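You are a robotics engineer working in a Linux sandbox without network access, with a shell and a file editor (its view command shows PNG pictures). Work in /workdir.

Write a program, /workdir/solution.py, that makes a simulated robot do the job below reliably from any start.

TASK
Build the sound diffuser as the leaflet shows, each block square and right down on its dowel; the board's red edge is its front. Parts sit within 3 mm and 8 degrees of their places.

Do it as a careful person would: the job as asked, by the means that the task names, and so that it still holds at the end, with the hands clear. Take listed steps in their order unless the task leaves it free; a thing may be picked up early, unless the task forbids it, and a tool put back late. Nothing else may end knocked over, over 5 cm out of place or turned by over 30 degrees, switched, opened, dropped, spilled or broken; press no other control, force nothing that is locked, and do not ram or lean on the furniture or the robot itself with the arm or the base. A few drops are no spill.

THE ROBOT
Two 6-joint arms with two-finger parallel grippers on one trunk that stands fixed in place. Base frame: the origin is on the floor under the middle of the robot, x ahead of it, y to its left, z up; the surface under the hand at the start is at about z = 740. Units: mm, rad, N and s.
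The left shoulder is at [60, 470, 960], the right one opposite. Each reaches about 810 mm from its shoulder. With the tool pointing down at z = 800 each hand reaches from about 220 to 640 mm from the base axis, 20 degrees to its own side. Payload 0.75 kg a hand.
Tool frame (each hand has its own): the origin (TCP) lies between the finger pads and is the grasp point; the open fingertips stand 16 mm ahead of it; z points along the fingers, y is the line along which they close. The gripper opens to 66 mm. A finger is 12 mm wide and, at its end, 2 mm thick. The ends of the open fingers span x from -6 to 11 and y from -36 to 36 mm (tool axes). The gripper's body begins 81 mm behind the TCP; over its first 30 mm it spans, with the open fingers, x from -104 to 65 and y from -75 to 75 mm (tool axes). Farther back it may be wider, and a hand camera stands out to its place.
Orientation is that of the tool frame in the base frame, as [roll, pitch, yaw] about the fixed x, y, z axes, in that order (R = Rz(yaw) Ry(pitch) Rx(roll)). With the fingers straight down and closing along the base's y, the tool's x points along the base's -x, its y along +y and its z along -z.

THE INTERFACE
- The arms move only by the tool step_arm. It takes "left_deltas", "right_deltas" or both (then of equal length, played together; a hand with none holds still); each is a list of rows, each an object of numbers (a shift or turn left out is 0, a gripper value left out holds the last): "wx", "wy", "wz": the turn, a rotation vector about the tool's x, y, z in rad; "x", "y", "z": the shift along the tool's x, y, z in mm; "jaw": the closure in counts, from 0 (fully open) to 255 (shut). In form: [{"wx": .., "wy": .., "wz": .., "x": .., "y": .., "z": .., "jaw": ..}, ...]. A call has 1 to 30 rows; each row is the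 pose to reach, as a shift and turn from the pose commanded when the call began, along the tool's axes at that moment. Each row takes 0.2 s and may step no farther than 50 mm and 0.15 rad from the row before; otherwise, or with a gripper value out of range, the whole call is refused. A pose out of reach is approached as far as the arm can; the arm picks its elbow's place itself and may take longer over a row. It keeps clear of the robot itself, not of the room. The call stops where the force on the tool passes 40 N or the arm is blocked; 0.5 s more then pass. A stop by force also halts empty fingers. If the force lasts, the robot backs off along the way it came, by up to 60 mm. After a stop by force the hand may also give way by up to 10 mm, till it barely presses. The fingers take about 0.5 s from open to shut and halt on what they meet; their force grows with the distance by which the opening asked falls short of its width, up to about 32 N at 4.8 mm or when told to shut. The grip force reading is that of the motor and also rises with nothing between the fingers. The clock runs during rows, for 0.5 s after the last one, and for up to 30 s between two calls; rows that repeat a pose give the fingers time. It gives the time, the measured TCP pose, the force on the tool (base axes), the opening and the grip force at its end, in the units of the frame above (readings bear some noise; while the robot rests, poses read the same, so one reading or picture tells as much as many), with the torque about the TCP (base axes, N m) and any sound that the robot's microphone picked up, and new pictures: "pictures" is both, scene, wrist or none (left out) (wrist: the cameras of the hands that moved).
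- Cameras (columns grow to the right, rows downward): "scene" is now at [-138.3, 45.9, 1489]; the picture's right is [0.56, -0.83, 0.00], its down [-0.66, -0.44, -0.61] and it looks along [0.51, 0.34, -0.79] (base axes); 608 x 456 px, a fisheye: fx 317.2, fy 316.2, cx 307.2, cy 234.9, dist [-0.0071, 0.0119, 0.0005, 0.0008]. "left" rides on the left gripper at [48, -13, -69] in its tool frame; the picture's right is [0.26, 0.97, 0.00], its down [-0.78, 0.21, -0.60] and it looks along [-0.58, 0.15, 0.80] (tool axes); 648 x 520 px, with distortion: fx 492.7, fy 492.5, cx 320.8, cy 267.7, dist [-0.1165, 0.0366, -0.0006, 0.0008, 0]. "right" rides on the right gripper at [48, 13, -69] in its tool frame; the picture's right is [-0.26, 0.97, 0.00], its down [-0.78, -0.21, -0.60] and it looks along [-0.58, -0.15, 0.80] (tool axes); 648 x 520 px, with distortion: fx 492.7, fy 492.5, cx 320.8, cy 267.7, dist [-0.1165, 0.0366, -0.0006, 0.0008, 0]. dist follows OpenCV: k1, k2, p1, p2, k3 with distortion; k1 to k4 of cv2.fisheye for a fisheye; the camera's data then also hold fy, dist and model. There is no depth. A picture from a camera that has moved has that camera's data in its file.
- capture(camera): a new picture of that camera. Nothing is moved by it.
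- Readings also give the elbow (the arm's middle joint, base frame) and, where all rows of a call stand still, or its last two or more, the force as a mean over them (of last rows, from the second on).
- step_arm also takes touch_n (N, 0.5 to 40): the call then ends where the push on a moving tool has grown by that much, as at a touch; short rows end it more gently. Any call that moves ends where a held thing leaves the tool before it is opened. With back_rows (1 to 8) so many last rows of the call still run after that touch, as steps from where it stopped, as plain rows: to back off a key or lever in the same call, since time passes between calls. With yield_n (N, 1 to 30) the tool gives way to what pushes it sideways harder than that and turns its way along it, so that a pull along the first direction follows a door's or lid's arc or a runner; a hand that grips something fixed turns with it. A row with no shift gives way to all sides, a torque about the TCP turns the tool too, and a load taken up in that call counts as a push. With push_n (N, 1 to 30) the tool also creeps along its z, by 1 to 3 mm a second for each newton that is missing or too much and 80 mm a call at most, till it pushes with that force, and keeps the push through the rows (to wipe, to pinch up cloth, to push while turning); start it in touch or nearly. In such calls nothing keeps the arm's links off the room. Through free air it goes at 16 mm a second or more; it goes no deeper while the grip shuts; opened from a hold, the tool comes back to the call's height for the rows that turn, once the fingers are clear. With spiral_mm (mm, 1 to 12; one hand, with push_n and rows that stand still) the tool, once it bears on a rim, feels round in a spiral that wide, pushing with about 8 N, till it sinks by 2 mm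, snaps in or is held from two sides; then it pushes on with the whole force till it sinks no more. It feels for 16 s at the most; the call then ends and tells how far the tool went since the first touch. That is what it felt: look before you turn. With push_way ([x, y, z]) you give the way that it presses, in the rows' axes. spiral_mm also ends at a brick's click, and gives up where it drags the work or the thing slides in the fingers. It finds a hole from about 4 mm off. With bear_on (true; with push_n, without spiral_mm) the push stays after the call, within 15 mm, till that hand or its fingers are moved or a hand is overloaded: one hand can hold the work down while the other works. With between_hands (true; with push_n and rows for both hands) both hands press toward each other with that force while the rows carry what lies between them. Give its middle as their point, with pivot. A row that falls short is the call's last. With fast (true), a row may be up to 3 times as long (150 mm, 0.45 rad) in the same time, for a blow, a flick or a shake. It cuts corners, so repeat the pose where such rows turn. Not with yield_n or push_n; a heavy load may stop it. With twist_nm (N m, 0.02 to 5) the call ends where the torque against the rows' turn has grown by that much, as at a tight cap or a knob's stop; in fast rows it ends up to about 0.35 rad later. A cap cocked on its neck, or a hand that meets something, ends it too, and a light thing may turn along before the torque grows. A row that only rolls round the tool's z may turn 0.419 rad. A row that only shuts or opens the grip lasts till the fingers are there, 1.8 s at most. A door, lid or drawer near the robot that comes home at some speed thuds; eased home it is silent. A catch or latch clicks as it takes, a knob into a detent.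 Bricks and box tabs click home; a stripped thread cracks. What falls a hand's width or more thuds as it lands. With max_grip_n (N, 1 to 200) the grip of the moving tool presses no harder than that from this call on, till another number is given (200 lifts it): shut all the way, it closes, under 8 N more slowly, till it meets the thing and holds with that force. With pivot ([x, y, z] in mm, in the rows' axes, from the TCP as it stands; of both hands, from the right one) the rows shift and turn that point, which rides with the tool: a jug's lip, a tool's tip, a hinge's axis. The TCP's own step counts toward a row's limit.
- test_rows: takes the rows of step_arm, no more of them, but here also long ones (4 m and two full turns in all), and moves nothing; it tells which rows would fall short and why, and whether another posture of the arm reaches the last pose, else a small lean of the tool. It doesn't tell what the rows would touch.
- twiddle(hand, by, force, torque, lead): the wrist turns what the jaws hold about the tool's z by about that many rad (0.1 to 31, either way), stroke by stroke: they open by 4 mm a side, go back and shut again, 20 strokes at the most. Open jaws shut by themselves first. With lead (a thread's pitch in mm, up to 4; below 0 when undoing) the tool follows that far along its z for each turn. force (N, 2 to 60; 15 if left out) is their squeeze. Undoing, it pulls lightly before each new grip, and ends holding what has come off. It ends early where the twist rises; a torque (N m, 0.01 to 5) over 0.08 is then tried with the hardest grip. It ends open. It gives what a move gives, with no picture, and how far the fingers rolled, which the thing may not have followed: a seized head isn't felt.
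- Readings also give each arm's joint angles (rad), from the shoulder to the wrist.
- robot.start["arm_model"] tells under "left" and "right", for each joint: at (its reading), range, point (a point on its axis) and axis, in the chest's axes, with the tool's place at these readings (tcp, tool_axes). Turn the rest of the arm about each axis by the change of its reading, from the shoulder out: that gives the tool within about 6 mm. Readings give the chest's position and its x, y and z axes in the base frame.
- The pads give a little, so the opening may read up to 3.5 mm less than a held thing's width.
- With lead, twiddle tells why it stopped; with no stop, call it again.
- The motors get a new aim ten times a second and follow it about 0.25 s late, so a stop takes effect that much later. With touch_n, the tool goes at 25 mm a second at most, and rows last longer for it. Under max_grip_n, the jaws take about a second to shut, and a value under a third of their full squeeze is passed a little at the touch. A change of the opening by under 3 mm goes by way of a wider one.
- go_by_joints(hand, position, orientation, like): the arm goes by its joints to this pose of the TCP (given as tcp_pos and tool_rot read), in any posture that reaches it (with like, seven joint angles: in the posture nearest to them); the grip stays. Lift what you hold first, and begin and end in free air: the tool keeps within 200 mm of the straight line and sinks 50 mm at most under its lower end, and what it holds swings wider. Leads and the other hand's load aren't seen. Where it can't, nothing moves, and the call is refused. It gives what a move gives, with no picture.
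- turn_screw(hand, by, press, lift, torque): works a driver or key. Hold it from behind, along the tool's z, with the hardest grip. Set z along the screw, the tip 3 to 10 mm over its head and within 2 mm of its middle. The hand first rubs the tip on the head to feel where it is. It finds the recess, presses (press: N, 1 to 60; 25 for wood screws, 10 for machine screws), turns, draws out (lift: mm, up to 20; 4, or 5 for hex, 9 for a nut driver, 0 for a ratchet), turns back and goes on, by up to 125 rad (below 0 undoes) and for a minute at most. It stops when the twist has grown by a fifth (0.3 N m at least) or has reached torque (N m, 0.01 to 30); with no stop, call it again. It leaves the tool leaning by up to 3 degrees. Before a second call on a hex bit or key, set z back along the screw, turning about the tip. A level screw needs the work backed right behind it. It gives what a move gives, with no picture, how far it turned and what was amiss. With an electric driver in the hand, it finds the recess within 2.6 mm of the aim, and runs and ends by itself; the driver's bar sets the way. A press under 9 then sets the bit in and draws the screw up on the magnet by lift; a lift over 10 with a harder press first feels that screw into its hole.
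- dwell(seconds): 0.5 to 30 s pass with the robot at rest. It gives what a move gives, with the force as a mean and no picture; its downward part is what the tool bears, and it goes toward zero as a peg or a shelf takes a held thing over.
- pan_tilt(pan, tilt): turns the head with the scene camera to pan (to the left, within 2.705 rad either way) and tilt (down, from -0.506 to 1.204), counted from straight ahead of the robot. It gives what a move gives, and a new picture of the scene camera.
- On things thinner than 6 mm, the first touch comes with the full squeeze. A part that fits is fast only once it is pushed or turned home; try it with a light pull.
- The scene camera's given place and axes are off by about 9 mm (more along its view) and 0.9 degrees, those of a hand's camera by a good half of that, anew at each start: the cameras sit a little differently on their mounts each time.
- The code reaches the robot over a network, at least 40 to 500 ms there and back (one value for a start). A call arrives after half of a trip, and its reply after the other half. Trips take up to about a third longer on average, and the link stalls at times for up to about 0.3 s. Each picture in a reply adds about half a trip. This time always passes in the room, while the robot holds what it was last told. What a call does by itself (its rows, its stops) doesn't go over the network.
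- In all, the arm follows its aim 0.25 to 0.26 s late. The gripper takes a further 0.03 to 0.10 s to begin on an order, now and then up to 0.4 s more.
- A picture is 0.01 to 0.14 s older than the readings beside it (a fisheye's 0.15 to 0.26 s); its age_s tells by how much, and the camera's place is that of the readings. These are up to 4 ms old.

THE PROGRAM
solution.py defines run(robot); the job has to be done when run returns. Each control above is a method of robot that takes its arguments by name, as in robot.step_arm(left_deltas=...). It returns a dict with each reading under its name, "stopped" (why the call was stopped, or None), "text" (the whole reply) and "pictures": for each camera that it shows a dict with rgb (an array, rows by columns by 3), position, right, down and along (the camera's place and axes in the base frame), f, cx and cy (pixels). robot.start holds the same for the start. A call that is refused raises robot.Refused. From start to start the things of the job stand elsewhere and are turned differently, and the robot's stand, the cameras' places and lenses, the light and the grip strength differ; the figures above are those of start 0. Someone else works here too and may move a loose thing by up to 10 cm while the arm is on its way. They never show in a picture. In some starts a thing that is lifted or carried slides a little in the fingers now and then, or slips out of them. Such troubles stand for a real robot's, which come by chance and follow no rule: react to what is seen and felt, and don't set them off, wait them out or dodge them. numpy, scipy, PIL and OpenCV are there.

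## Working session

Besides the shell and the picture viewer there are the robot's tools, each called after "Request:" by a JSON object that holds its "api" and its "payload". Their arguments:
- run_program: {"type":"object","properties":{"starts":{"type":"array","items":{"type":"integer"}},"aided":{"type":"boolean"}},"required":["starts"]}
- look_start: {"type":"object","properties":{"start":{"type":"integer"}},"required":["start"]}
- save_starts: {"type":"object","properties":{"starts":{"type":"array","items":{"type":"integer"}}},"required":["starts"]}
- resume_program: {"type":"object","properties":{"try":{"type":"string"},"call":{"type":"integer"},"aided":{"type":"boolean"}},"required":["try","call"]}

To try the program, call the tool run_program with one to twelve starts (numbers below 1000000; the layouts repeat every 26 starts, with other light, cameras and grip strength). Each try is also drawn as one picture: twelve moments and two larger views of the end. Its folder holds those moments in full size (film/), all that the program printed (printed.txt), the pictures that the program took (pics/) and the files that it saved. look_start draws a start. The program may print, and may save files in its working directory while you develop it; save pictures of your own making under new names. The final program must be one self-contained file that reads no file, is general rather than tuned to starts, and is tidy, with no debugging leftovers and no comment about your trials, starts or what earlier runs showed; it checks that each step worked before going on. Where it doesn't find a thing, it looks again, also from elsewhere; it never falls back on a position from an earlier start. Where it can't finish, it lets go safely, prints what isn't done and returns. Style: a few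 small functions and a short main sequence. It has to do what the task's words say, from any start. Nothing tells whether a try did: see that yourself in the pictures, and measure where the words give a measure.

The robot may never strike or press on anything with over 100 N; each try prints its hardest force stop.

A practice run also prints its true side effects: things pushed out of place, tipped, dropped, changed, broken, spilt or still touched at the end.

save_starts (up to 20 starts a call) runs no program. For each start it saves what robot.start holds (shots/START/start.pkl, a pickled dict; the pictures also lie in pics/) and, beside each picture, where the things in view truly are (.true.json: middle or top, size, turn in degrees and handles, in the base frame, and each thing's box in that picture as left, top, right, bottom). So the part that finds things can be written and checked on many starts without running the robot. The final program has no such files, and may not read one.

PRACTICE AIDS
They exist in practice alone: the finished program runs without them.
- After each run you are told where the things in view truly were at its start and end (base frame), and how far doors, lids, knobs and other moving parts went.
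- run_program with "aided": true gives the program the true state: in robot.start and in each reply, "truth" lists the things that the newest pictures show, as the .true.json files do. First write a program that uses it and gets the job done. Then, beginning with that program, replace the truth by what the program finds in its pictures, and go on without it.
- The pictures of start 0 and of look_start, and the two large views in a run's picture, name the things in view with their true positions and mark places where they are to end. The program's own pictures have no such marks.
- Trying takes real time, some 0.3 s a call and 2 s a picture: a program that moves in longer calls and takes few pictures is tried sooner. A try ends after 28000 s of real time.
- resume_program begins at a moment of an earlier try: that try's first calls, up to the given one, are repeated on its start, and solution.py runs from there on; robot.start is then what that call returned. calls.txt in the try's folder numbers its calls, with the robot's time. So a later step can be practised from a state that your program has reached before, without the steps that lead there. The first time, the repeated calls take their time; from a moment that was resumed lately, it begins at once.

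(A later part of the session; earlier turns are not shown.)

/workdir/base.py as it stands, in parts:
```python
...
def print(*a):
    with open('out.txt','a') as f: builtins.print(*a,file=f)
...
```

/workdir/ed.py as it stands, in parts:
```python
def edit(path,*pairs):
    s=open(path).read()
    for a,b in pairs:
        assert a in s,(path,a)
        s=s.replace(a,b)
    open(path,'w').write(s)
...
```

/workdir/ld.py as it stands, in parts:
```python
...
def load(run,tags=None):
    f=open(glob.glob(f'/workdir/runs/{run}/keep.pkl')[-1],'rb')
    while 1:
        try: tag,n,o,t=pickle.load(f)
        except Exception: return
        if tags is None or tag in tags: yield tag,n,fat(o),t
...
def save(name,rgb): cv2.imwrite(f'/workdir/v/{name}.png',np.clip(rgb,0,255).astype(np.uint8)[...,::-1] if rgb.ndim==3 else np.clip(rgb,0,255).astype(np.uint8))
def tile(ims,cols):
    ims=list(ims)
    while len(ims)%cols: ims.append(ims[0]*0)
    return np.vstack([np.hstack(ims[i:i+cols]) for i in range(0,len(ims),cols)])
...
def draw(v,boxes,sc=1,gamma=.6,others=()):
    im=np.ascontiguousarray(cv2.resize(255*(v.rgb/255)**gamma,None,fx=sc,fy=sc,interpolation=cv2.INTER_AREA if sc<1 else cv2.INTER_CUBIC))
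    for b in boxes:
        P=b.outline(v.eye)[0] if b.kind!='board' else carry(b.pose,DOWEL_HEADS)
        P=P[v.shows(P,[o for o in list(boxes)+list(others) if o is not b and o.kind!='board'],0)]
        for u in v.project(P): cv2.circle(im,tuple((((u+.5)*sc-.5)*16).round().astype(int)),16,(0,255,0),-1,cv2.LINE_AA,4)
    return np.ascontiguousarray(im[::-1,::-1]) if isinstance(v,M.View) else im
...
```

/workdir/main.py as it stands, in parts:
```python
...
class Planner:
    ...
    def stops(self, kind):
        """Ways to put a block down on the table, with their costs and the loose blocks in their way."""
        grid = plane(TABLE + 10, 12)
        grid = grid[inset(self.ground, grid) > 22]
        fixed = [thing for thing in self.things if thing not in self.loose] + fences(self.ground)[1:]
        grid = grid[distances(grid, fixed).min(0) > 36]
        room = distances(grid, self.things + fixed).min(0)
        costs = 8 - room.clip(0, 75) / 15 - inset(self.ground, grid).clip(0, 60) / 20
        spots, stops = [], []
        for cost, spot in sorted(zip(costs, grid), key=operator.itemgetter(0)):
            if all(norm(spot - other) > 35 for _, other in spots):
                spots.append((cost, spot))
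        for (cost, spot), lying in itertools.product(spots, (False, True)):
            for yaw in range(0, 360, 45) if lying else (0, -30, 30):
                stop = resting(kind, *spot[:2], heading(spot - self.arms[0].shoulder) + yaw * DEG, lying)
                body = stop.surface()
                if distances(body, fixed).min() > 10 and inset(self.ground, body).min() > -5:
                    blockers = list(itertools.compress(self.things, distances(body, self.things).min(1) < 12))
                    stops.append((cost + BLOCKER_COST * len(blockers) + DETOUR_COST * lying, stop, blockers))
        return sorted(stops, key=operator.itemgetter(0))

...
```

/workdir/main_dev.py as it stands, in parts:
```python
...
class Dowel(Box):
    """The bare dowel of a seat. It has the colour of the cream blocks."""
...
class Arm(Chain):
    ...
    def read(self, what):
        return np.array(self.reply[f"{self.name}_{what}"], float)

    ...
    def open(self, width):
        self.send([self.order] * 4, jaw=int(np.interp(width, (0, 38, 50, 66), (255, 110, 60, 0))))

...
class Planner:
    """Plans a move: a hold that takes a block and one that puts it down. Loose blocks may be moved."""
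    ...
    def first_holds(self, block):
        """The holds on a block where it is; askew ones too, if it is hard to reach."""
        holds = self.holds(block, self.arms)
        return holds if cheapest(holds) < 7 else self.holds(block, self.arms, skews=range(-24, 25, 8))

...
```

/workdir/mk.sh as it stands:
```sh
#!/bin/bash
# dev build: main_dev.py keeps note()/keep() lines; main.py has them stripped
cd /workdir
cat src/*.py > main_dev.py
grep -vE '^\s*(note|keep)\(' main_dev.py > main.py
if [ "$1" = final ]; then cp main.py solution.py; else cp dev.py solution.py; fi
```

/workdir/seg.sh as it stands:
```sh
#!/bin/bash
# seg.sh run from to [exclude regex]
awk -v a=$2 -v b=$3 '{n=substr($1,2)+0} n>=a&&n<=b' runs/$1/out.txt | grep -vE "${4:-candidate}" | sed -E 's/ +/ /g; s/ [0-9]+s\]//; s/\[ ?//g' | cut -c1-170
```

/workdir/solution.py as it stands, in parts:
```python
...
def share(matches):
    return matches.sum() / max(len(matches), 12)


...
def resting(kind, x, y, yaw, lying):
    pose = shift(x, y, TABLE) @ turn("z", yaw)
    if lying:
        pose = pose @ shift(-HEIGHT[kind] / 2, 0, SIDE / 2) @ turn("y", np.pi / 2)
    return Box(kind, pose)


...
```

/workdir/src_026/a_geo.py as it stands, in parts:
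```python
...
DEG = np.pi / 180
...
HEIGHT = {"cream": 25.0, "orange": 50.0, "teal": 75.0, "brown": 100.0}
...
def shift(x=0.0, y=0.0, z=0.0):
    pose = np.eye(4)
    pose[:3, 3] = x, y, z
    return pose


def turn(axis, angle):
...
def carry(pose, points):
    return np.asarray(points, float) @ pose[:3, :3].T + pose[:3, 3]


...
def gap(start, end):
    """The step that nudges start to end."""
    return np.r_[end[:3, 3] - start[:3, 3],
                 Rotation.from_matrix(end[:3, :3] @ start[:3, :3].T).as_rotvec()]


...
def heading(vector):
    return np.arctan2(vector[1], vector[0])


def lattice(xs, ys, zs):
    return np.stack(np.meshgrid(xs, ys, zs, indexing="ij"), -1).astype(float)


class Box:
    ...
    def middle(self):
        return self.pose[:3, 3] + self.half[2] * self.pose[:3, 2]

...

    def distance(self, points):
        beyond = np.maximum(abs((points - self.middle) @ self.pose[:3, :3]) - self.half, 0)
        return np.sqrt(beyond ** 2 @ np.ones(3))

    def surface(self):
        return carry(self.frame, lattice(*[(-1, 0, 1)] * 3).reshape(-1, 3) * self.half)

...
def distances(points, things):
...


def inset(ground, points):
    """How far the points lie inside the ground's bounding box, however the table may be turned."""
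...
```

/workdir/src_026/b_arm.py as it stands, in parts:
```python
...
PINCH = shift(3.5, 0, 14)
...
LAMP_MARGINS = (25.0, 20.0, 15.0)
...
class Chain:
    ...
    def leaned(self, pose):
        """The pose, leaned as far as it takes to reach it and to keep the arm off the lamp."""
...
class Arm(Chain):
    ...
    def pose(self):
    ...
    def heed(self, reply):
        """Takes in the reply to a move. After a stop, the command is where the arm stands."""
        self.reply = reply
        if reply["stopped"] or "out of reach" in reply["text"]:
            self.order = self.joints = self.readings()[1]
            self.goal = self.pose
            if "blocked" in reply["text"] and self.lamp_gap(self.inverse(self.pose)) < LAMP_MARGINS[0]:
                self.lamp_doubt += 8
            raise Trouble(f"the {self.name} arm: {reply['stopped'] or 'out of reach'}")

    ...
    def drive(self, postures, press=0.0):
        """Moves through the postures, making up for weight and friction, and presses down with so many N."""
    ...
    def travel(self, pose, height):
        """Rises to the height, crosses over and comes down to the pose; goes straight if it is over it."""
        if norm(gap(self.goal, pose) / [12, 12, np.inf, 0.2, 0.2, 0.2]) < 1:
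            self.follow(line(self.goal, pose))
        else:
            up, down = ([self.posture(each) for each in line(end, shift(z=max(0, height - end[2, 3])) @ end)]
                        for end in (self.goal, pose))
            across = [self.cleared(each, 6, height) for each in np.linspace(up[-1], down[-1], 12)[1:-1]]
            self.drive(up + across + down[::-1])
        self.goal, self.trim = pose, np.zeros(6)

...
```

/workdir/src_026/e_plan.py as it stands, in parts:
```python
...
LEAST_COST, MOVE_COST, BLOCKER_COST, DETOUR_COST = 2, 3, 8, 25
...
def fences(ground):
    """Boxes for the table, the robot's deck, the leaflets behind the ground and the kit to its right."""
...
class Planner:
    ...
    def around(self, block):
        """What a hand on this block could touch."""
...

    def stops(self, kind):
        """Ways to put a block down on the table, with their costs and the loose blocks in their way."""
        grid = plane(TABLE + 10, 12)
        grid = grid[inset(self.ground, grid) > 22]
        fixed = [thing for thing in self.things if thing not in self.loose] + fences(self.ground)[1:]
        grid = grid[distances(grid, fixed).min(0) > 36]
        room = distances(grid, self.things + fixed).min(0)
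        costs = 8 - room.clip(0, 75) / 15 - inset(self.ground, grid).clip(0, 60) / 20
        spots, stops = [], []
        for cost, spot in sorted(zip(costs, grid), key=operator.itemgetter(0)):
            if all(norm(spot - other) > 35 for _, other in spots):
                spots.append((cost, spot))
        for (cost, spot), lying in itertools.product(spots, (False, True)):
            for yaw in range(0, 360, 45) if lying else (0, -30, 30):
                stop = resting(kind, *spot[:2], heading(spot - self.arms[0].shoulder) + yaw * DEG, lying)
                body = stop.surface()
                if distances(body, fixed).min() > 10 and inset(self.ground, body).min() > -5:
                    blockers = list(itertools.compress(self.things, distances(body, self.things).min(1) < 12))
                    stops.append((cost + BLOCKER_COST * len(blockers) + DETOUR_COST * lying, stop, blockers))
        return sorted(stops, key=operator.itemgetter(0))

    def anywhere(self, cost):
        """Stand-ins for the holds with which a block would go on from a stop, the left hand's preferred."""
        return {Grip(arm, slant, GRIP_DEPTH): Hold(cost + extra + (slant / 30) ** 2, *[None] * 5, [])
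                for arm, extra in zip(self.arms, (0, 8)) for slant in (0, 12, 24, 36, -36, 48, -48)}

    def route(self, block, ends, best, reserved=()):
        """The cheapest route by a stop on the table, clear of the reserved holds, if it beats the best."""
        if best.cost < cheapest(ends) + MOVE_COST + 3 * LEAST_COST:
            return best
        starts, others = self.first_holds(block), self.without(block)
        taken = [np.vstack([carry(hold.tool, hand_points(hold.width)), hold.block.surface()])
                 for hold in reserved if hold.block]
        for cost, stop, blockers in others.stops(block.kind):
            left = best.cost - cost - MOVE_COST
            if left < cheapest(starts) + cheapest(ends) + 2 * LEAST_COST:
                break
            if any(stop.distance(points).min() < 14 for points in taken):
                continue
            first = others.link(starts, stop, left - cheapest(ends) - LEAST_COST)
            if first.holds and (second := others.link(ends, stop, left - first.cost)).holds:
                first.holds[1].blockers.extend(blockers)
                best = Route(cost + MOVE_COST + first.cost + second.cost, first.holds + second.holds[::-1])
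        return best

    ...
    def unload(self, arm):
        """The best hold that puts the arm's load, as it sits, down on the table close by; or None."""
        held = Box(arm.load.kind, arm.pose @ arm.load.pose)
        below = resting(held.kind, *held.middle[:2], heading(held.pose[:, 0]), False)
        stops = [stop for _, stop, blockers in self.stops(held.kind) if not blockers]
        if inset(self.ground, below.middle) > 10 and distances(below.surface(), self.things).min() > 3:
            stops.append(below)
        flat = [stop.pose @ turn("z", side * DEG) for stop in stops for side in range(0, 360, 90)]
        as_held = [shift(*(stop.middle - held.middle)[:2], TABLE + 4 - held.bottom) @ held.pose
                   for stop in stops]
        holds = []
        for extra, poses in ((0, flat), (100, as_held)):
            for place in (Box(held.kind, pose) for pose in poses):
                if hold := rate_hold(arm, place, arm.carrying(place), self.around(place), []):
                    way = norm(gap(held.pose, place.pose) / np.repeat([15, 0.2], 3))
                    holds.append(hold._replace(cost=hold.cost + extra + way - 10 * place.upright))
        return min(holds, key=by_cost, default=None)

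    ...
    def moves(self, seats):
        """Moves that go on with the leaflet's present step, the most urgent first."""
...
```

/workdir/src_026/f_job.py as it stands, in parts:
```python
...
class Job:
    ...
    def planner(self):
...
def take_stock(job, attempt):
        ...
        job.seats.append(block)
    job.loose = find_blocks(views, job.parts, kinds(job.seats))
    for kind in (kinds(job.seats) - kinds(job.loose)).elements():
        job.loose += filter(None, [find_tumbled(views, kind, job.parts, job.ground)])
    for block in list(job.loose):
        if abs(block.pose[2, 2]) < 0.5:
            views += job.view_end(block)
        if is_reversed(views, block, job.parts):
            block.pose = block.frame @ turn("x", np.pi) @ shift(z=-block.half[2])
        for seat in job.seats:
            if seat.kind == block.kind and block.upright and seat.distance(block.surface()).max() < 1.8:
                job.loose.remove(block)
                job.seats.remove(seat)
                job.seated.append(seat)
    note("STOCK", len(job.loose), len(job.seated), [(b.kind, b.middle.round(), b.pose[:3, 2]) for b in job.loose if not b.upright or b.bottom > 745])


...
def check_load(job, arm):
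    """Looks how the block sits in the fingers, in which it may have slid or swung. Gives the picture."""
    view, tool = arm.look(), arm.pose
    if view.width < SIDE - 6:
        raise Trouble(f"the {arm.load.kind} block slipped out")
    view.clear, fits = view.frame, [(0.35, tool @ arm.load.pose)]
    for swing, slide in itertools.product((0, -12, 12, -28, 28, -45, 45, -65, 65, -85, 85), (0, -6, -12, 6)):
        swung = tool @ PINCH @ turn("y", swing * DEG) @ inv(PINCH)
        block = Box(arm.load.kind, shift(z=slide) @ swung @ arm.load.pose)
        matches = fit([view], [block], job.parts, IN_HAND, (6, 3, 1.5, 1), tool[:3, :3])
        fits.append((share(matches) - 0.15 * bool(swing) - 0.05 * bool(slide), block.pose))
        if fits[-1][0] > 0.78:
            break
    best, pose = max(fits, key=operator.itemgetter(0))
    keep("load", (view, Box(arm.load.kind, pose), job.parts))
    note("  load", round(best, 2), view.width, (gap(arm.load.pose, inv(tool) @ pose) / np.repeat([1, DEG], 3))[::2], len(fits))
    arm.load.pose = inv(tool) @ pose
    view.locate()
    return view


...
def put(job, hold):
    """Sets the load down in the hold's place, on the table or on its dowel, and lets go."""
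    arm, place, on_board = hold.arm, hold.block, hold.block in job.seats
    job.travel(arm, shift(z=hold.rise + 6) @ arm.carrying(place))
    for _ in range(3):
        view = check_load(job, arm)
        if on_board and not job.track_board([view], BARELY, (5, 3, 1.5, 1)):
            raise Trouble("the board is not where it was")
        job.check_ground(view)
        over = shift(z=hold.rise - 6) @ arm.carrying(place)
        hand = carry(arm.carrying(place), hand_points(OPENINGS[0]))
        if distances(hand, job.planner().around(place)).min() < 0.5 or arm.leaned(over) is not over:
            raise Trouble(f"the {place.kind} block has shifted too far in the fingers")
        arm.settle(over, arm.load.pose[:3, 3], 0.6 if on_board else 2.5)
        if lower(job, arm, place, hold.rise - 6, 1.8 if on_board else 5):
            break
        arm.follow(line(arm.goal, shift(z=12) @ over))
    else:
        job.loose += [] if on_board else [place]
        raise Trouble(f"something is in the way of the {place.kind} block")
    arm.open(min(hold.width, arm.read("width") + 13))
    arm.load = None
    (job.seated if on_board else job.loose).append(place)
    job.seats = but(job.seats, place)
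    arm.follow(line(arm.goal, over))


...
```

```bash
cd /workdir && for s in 1052 1056; do ./seg.sh 027_start$s 150 1100 "candidate|hole|seated|lower|settle|board 0|board 1|load|pre |hover|down|sway" | tail -14; echo; done
```

```text
671 MOVE teal left (array(464., -29., 778.]), 30, 3.1, 60.0), (array(606., 99., 796.]), 30, 6.7, 60.0)] True
706 MOVE teal left (array(408., 178., 777.]), 24, 3.2, 60.0), (array(526., 57., 796.]), 24, 4.1, 60.0)] True
747 MOVE teal left (array(446., 263., 778.]), 18, 2.8, 60.0), (array(563., 139., 796.]), 18, 3.2, 60.0)] True
786 MOVE teal left (array(528., 337., 778.]), 18, 3.0, 60.0), (array(522., 178., 796.]), 18, 3.3, 60.0)] True
802 DROP 526.2, 290.6, 935.7]
802 TROUBLE the left arm: practice drop
906 STOCK 5 10 ('teal', array(640., 349., 759.]), array(0.96, 0.29, -0. ]))]
906 MOVE teal left (array(640., 349., 759.]), 6, 6.9, 52.0), (array(380., 138., 759.]), 6, 4.5, 60.0)] False
939 MOVE teal left (array(380., 138., 759.]), 42, 4.7, 60.0), (array(392., 306., 778.]), 48, 4.0, 60.0)] False
959 DROP 396.4, 196.9, 915.3]
959 TROUBLE the left arm: practice drop
1059 tumbled teal 521.17 63.18 848. ] 0.12, 0.09, 0.08, 0.1, 0.08, 0.12, 0.08, 0.12]
1059 STOCK 4 10 ]
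1059 TROUBLE no block for the next dowel can be reached

445 TROUBLE the right arm: practice drop
549 STOCK 10 5 ('orange', array(297., -110., 759.]), array(-0.79, -0.61, 0. ])), ('orange', array(625., 260., 765.]), array(0., -0., -1.]))]
549 MOVE orange right (array(297., -110., 759.]), 0, 1.8, 60.0), (array(404., -90., 759.]), 0, 3.0, 52.0)] False
578 MOVE orange left (array(404., -90., 759.]), 48, 6.6, 52.0), (array(536., 167., 783.]), 42, 9.9, 60.0)] True
614 MOVE brown left (array(569., 291., 790.]), 12, 2.1, 60.0), (array(332., 282., 790.]), 12, 2.4, 60.0)] False
643 TROUBLE no block for the next dowel can be reached
744 STOCK 9 6 ('orange', array(625., 260., 765.]), array(0., -0., -1.]))]
744 TROUBLE no block for the next dowel can be reached
845 STOCK 9 6 ('orange', array(625., 260., 765.]), array(0., -0., -1.]))]
845 TROUBLE no block for the next dowel can be reached
944 STOCK 9 6 ('orange', array(625., 260., 765.]), array(0., -0., -1.]))]
944 TROUBLE no block for the next dowel can be reached
1043 STOCK 9 6 ('orange', array(625., 260., 765.]), array(0., 0., -1.]))]
1043 TROUBLE no block for the next dowel can be reached
```

```bash
cd /workdir && cat > /tmp/q.py <<'E'
from ld import *
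arms,board,B,seats,seated,ground=list(load('027_start1056',('state',)))[-1][2]
pickle.dump([arms,board,B,seats,seated,ground],open('st1056.pkl','wb'))
b=[b for b in B if b.kind=='orange'][0]
P=Planner(arms,B+[board]+seated+[Dowel(x) for x in seats],B,ground)
for arms[0].lamp_margin in (25,15):
    print([(g.arm.name[0],g.slant,g.depth,round(h.cost.item(),1),len(h.blockers)) for g,h in P.first_holds(b).items()])
K=[k for k in load('027_start1045',('load',)) if k[1]>365]
save('l1045',tile([draw(v,[b],.6) for _,_,(v,b,_),_ in K[:4]],4)); print([ (k[1],[t for t in k[3] if 'cream' in t['name']][-1]) for k in K[1:2]])
E
OMP_NUM_THREADS=1 python3 - < /tmp/q.py; grep -h "left the tool\|slipped out\|hangs" runs/02[1-7]*/out.txt | grep TROUBLE | wc -l
```

```text
[('l', -168, 25.0, 2.2, 0), ('l', -168, 35.0, 2.2, 0), ('l', -162, 15.0, 2.5, 0), ('l', -162, 25.0, 2.5, 0), ('l', -162, 35.0, 2.6, 0), ('l', -174, 35.0, 2.6, 0), ('l', 174, 35.0, 3.1, 0), ('l', 168, 35.0, 3.1, 0), ('l', 174, 25.0, 3.2, 0), ('l', 174, 15.0, 3.2, 0), ('l', -168, 15.0, 3.3, 0), ('l', -156, 35.0, 3.3, 0), ('l', 168, 15.0, 3.3, 0), ('l', 168, 25.0, 3.3, 0), ('l', 162, 35.0, 3.3, 0), ('l', -156, 25.0, 3.4, 0), ('l', 162, 25.0, 3.4, 0), ('l', 162, 15.0, 3.5, 0), ('l', 156, 35.0, 3.7, 0), ('l', 156, 25.0, 3.8, 0), ('l', -156, 15.0, 4.4, 0), ('l', -174, 25.0, 4.4, 0), ('l', 156, 15.0, 4.8, 0)]
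[('l', -168, 25.0, 2.2, 0), ('l', -168, 35.0, 2.2, 0), ('l', -162, 15.0, 2.5, 0), ('l', -162, 25.0, 2.5, 0), ('l', -162, 35.0, 2.6, 0), ('l', -174, 35.0, 2.6, 0), ('l', -156, 25.0, 3.0, 0), ('l', 174, 35.0, 3.1, 0), ('l', 168, 35.0, 3.1, 0), ('l', -156, 35.0, 3.1, 0), ('l', 174, 25.0, 3.2, 0), ('l', 174, 15.0, 3.2, 0), ('l', -168, 15.0, 3.3, 0), ('l', 168, 15.0, 3.3, 0), ('l', 168, 25.0, 3.3, 0), ('l', 162, 35.0, 3.3, 0), ('l', 162, 25.0, 3.4, 0), ('l', 162, 15.0, 3.5, 0), ('l', 156, 35.0, 3.7, 0), ('l', 156, 25.0, 3.8, 0), ('l', -150, 35.0, 4.0, 0), ('l', -150, 25.0, 4.1, 0), ('l', 156, 15.0, 4.3, 0), ('l', -156, 15.0, 4.3, 0), ('l', 150, 35.0, 4.4, 0), ('l', -174, 25.0, 4.4, 0), ('l', 150, 25.0, 4.5, 0), ('l', -150, 15.0, 5.2, 0), ('l', 150, 15.0, 5.5, 0)]
[(375, {'name': 'short cream block', 'centre': [358.0, 307.0, 763.0], 'size': [38.0, 38.0, 25.0], 'yaw': -88.0, 'tilt': 30, 'foot_top_z': [743.0, 784.0]})]
21
```

View /workdir/v/l1045.png

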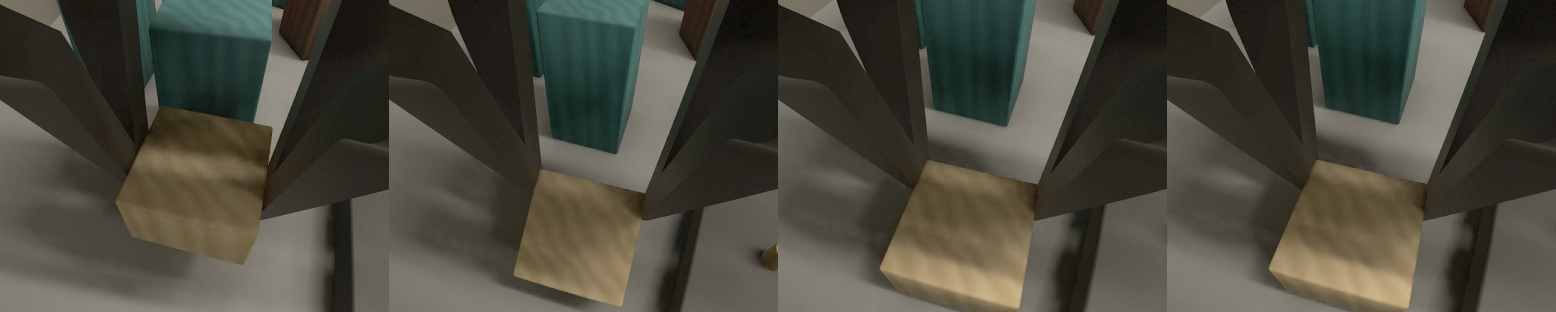

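```bash
cd /workdir && python3 - <<'E'
from ed import *
edit('src/a_geo.py',
 ("""    def distance(self, points):""","""    def reverse(self):
        self.pose = self.frame @ turn("x", np.pi) @ shift(z=-self.half[2])

    def distance(self, points):"""))
edit('src/f_job.py',
 ("""            block.pose = block.frame @ turn("x", np.pi) @ shift(z=-block.half[2])
""","""            block.reverse()
"""),
 ("""    for swing, slide in itertools.product((0, -12, 12, -28, 28, -45, 45, -65, 65, -85, 85), (0, -6, -12, 6)):
        swung = tool @ PINCH @ turn("y", swing * DEG) @ inv(PINCH)
""","""    swings = (0, -12, 12, -28, 28, -45, 45, -65, 65, -85, 85)
    for aside, swing, slide in itertools.product((0, -14, 14), swings, (0, -6, -12, 6)):
        swung = tool @ PINCH @ turn("y", swing * DEG) @ shift(aside) @ inv(PINCH)
"""),
 ("fits.append((share(matches) - 0.15 * bool(swing) - 0.05 * bool(slide), block.pose))",
  "doubt = 0.1 * bool(aside) + 0.15 * bool(swing) + 0.05 * bool(slide)\n        fits.append((share(matches) - doubt, block.pose))"),
 ("""        if distances(hand, job.planner().around(place)).min() < 0.5 or arm.leaned(over) is not over:
""","""        cramped = distances(hand, job.planner().around(place)).min() < 0.5
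        if cramped or arm.leaned(over) is not over or norm(gap(arm.goal, over)[3:]) > 15 * DEG:
"""))
edit('src/b_arm.py',
 ("self.drive(up + across + down[::-1])","self.drive(up[1:] + across + down[::-1])"),
 ("""            self.goal = self.pose
""","""            self.goal, self.way = self.pose, -self.way
"""))
edit('src/e_plan.py',
 ("    def stops(self, kind):","    def stops(self, block):"),
 ("""                stop = resting(kind, *spot[:2], heading(spot - self.arms[0].shoulder) + yaw * DEG, lying)
""","""                stop = resting(block.kind, *spot[:2], heading(spot - self.arms[0].shoulder) + yaw * DEG, lying)
                if block.pose[2, 2] < -0.99 and not lying:
                    stop.reverse()
"""),
 ("stops.append((cost + BLOCKER_COST * len(blockers) + DETOUR_COST * lying, stop, blockers))",
  "extra = BLOCKER_COST * len(blockers) + DETOUR_COST * (not stop.upright)\n                    stops.append((cost + extra, stop, blockers))"),
 ("(0, 12, 24, 36, -36, 48, -48)}","(0, 12, 24, 36, -36, 48, -48, 132, -132)}"),
 ("others.stops(block.kind)","others.stops(block)"),("self.stops(held.kind)","self.stops(held)"))
E
./mk.sh; cp final_026.py solution.py
cat > droptest.py <<'E'
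from simplan import *
def nxt(arms,board,B,seats,seated,ground):
    P=Planner(arms,B+[board]+seated+[Dowel(x) for x in seats],B,ground)
    for arms[0].lamp_margin in LAMP_MARGINS:
        mv=next(filter(None,P.moves(seats)),None)
        if mv: return mv
def finish(arms,board,B,seats,seated,ground,kind):
    out=[]
    while any(x.kind==kind for x in seats) and len(out)<14:
        mv=nxt(arms,board,B,seats,seated,ground)
        if not mv: break
        a,b=mv; B.remove(a.block); ins=b.block in seats; k=a.block.kind[0]
        out.append((k.upper() if ins else k+a.arm.name[0])+'_^'[int(b.block.pose[2,2]<-.9)]*(not b.block.upright)+'m'*int(arms[0].lamp_margin<25))
        if ins: seats.remove(b.block); seated.append(b.block)
        else: B.append(b.block)
    return out+['FAIL']*any(x.kind==kind for x in seats)
def case(i):
    rng=np.random.default_rng(i); run,st=ST[rng.integers(len(ST))]; arms,board,B,seats,seated,ground=copy.deepcopy(st)
    mv=nxt(arms,board,B,seats,seated,ground)
    if not mv: return None
    a,b=mv; B.remove(a.block); oth=B+[board]
    for _ in range(999):
        p=a.block.middle+(b.block.middle-a.block.middle)*rng.random()**2+rng.normal(0,60,3); ly=rng.random()<.7; x=resting(a.block.kind,*p[:2],rng.uniform(0,7),ly)
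        if not ly and rng.random()<.5: x.reverse()
        if inset(ground,x.middle)>-25 and distances(carry(x.frame,lattice(*[np.linspace(-1,1,9)]*3).reshape(-1,3)*x.half),oth+fences(ground)[1:]).min()>.5: break
    B.append(x); return run,x,(arms,board,B,seats,seated,ground)
def one(i):
    t=time.time(); c=case(i)
    if not c: return f'{i} NOMOVE'
    run,x,st=c; kind=min((s.kind for s in st[3]),key=HEIGHT.get)
    return f'{i} {run} {x.kind} {x.middle[:2].round()} {x.pose[:3,2].round(1)} board{st[1].middle[:2].round()} d{st[1].distance(x.surface()).min():.0f} '+' '.join(finish(*st,kind))+f' {time.time()-t:.0f}s'
import os
if not os.path.exists('states.pkl'):
    pickle.dump([(d[5:],k[2]) for d in sorted(glob.glob('runs/02[34]*')+glob.glob('runs/022_start1??')) for k in load(d[5:],('state',))],open('states.pkl','wb'))
ST=pickle.load(open('states.pkl','rb'))
if __name__=='__main__':
    import multiprocessing as mp
    for r in mp.Pool(2).imap(one,map(int,sys.argv[1:])): print(r,flush=True)
E
OMP_NUM_THREADS=1 python3 - <<'E'
from droptest import *
print(len(ST)); print(finish(*pickle.load(open('st1056.pkl','rb')),'orange'))
E
(OMP_NUM_THREADS=1 timeout 500 python3 droptest.py $(seq 0 299) > drop1.txt); wc -l drop1.txt; grep "FAIL\|NOMOVE" drop1.txt
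```

```text
451
['ol^', 'ol_', 'ol', 'O']
Still running in the background as job /tmp/bash_jobs.1000/f7cd5c7cf7f1 (pid 11164).
```

```bash
cd /workdir && cat > /tmp/q.py <<'E'
import glob,re,pickle,numpy as np
for d in sorted(glob.glob('runs/019*')+glob.glob('runs/02[1-7]*')):
    try: T=open(d+'/out.txt').read().split('\n'); L=pickle.load(open(d+'/rec.pkl','rb'))
    except Exception: continue
    last=-99
    for i,l in enumerate(T):
        if 'TROUBLE' in l and ('left the tool' in l or 'slipped out' in l or 'hangs' in l):
            t=float(l.split()[1][:-2])
            if t-last<10: continue
            last=t
            mv=[x for x in T[:i] if 'MOVE' in x][-1]; arm=mv.split()[4]
            st=([x for x in T[i:] if 'STOCK' in x] or [''])[0]
            r=min((r for k,kw,r in L if 'time' in r),key=lambda r:abs(r['time']-t))
            f=lambda s:re.sub(r'array|[\[\]()\']|\.(?=[,\]])',' ',s).replace(',',' ').split()
            print(d[5:],l.split('TROUBLE')[1][14:36],'|',mv.split()[3],arm,' '.join(f(mv)[5:9]),'@',np.round(r[arm+'_tcp_pos']).astype(int),'->',' '.join(f(st)[3:12]))
E
python3 /tmp/q.py
```

```text
019_start115  slipped out | cream left 372 -3 753 6 @ [586 187 813] -> 13 2 cream 585 189 772 -0.01 -0.03 1.
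019_start115 stopped: stopped in ro | cream left 585 189 772 7 @ [577 172 896] -> 13 2 cream 563 188 778 -0.4 0.08 0.91
019_start115 stopped: stopped in ro | orange left 458 -54 765 30 @ [557  68 856] -> 11 4 orange 572 94 790 0.1 0.45 0.89
019_start128 stopped: stopped in ro | teal left 338 70 777 30 @ [310 162 982] -> 7 7
022_start149 ck hangs by its edge | brown right 638 -77 790 36 @ [631 -78 858] -> 1 14
022_start149 ck hangs by its edge | brown right 635 -78 790 36 @ [626 -79 855] -> 1 14
023_start214 : stopped in row 26 (r | brown right 571 -44 790 30 @ [327 161 873] -> 2 13
023_start216 ock hangs by its edge | orange left 439 -16 765 18 @ [442 -16 818] -> 11 4
023_start221  stopped in row 4 (lef | orange left 392 -18 765 18 @ [388 -10 812] -> 11 4
023_start221 ock slipped out | orange right 486 -78 765 0 @ [479 -76 810] -> 10 5
023_start221 : stopped in row 9 (ri | brown right 655 -106 790 48 @ [ 635 -101  981] -> 1 14
023_start224  stopped in row 4 (lef | brown left 473 -25 790 24 @ [468 -32 871] -> 3 12
023_start226 ck hangs by its edge | cream left 438 264 753 0 @ [443 258 791] -> 12 3
023_start228  stopped in row 11 (le | teal left 398 170 778 12 @ [451 121 928] -> 7 8 teal 391 272 759 0.26 -0.96 0.
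023_start228 ck hangs by its edge | brown left 657 0 790 54 @ [648   4 853] -> 1 14
024_start237  stopped in row 9 (lef | brown left 332 186 790 12 @ [339 184 974] -> 1 14 brown 299 148 759 -0.9 -0.43 0.
024_start237  stopped in row 25 (le | brown left 299 148 759 6 @ [330 148 808] -> 1 14 brown 330 150 759 -0.09 -1. 0.
024_start238 : stopped in row 8 (ri | brown right 648 -83 790 54 @ [630 -89 967] -> 1 14
025_start1045 ck slipped out | brown right 608 -134 790 18 @ [ 607 -130  862] -> 3 12 brown 280 342 759 -0.99 -0.11 0.
025_start1052 ck hangs by its edge | cream left 369 -52 753 6 @ [368 -54 782] -> 
027_start1054  stopped in row 8 (lef | orange left 400 -70 765 18 @ [406 -59 903] -> 10 5
027_start1061 ck slipped out | brown left 416 66 790 30 @ [408  75 860] -> 4 11
```

```bash
cd /workdir && sleep 45; wc -l drop1.txt; grep "FAIL\|NOMOVE" drop1.txt; grep -c "m " drop1.txt; awk '{n=0; for(i=1;i<=NF;i++) if($i ~ /^[cotb][lr][_^]?m?$/) n++; print n}' drop1.txt | sort -n | uniq -c | xargs
```

```text
46 drop1.txt
44 024_start229 brown [682.  48.] [ 0. -0. -1.] board[546. 119.] d18 FAIL 8s
9
7 0 11 1 11 2 10 3 7 4
```

```bash
cd /workdir && free -m | head -2; awk 'length>110' main.py; (OMP_NUM_THREADS=1 timeout 300 python3 dry.py 0.1 30 31 38 42 | cut -c1-420); sed -i 's/mp.Pool(2)/mp.Pool(1)/' droptest.py; echo 0.13 > drops.txt; ./mk.sh; (OMP_NUM_THREADS=1 nohup nice -n 19 python3 droptest.py $(seq 46 299) > drop2.txt 2>&1 &)
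```

```text
               total        used        free      shared  buff/cache   available
Mem:            3984         368        3314          13         576        3615
                stop = resting(block.kind, *spot[:2], heading(spot - self.arms[0].shoulder) + yaw * DEG, lying)
                for arm, extra in zip(self.arms, (0, 8)) for slant in (0, 12, 24, 36, -36, 48, -48, 132, -132)}
30 ok 1809s cpu59 C C C cr C O O or O T T T T DROP(480,-79,-1) tl tl T B B br B br B {}
31 ok 2182s cpu128 C C C cl C O or O ol DROP(523,183,0) ol ol O DROP(413,-18,0) tl or ol O T T T T B B B br B {}
38 ok 1537s cpu32 br C C C C or O ol O or O T T T T B B br B br B {}
42 ok 1735s cpu58 C C C C O or O O DROP(309,-74,0) ol O T T T tl T B B br B br B {'lamp': (12.55, ['take_stock', 'survey', 'view', 'look', 'travel', 'travel'], 9)}
```

```bash
cd /workdir && python3 - <<'E'
from ed import *
edit('src/e_plan.py',
 ("""            for yaw in range(0, 360, 45) if lying else (0, -30, 30):
                stop = resting(block.kind, *spot[:2], heading(spot - self.arms[0].shoulder) + yaw * DEG, lying)
""","""            outward = heading(spot - self.arms[0].shoulder)
            for yaw in range(0, 360, 45) if lying else (0, -30, 30):
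                stop = resting(block.kind, *spot[:2], outward + yaw * DEG, lying)
"""),
 ("""                for arm, extra in zip(self.arms, (0, 8)) for slant in""","""                for arm, extra in zip(self.arms, (0, 8))
                for slant in"""))
E
./mk.sh; awk 'length>110' main.py; python3 -c "import main"; ps aux | grep droptest | awk '{print $6/1000}'
```

```text
123.016
89.704
2.66
```

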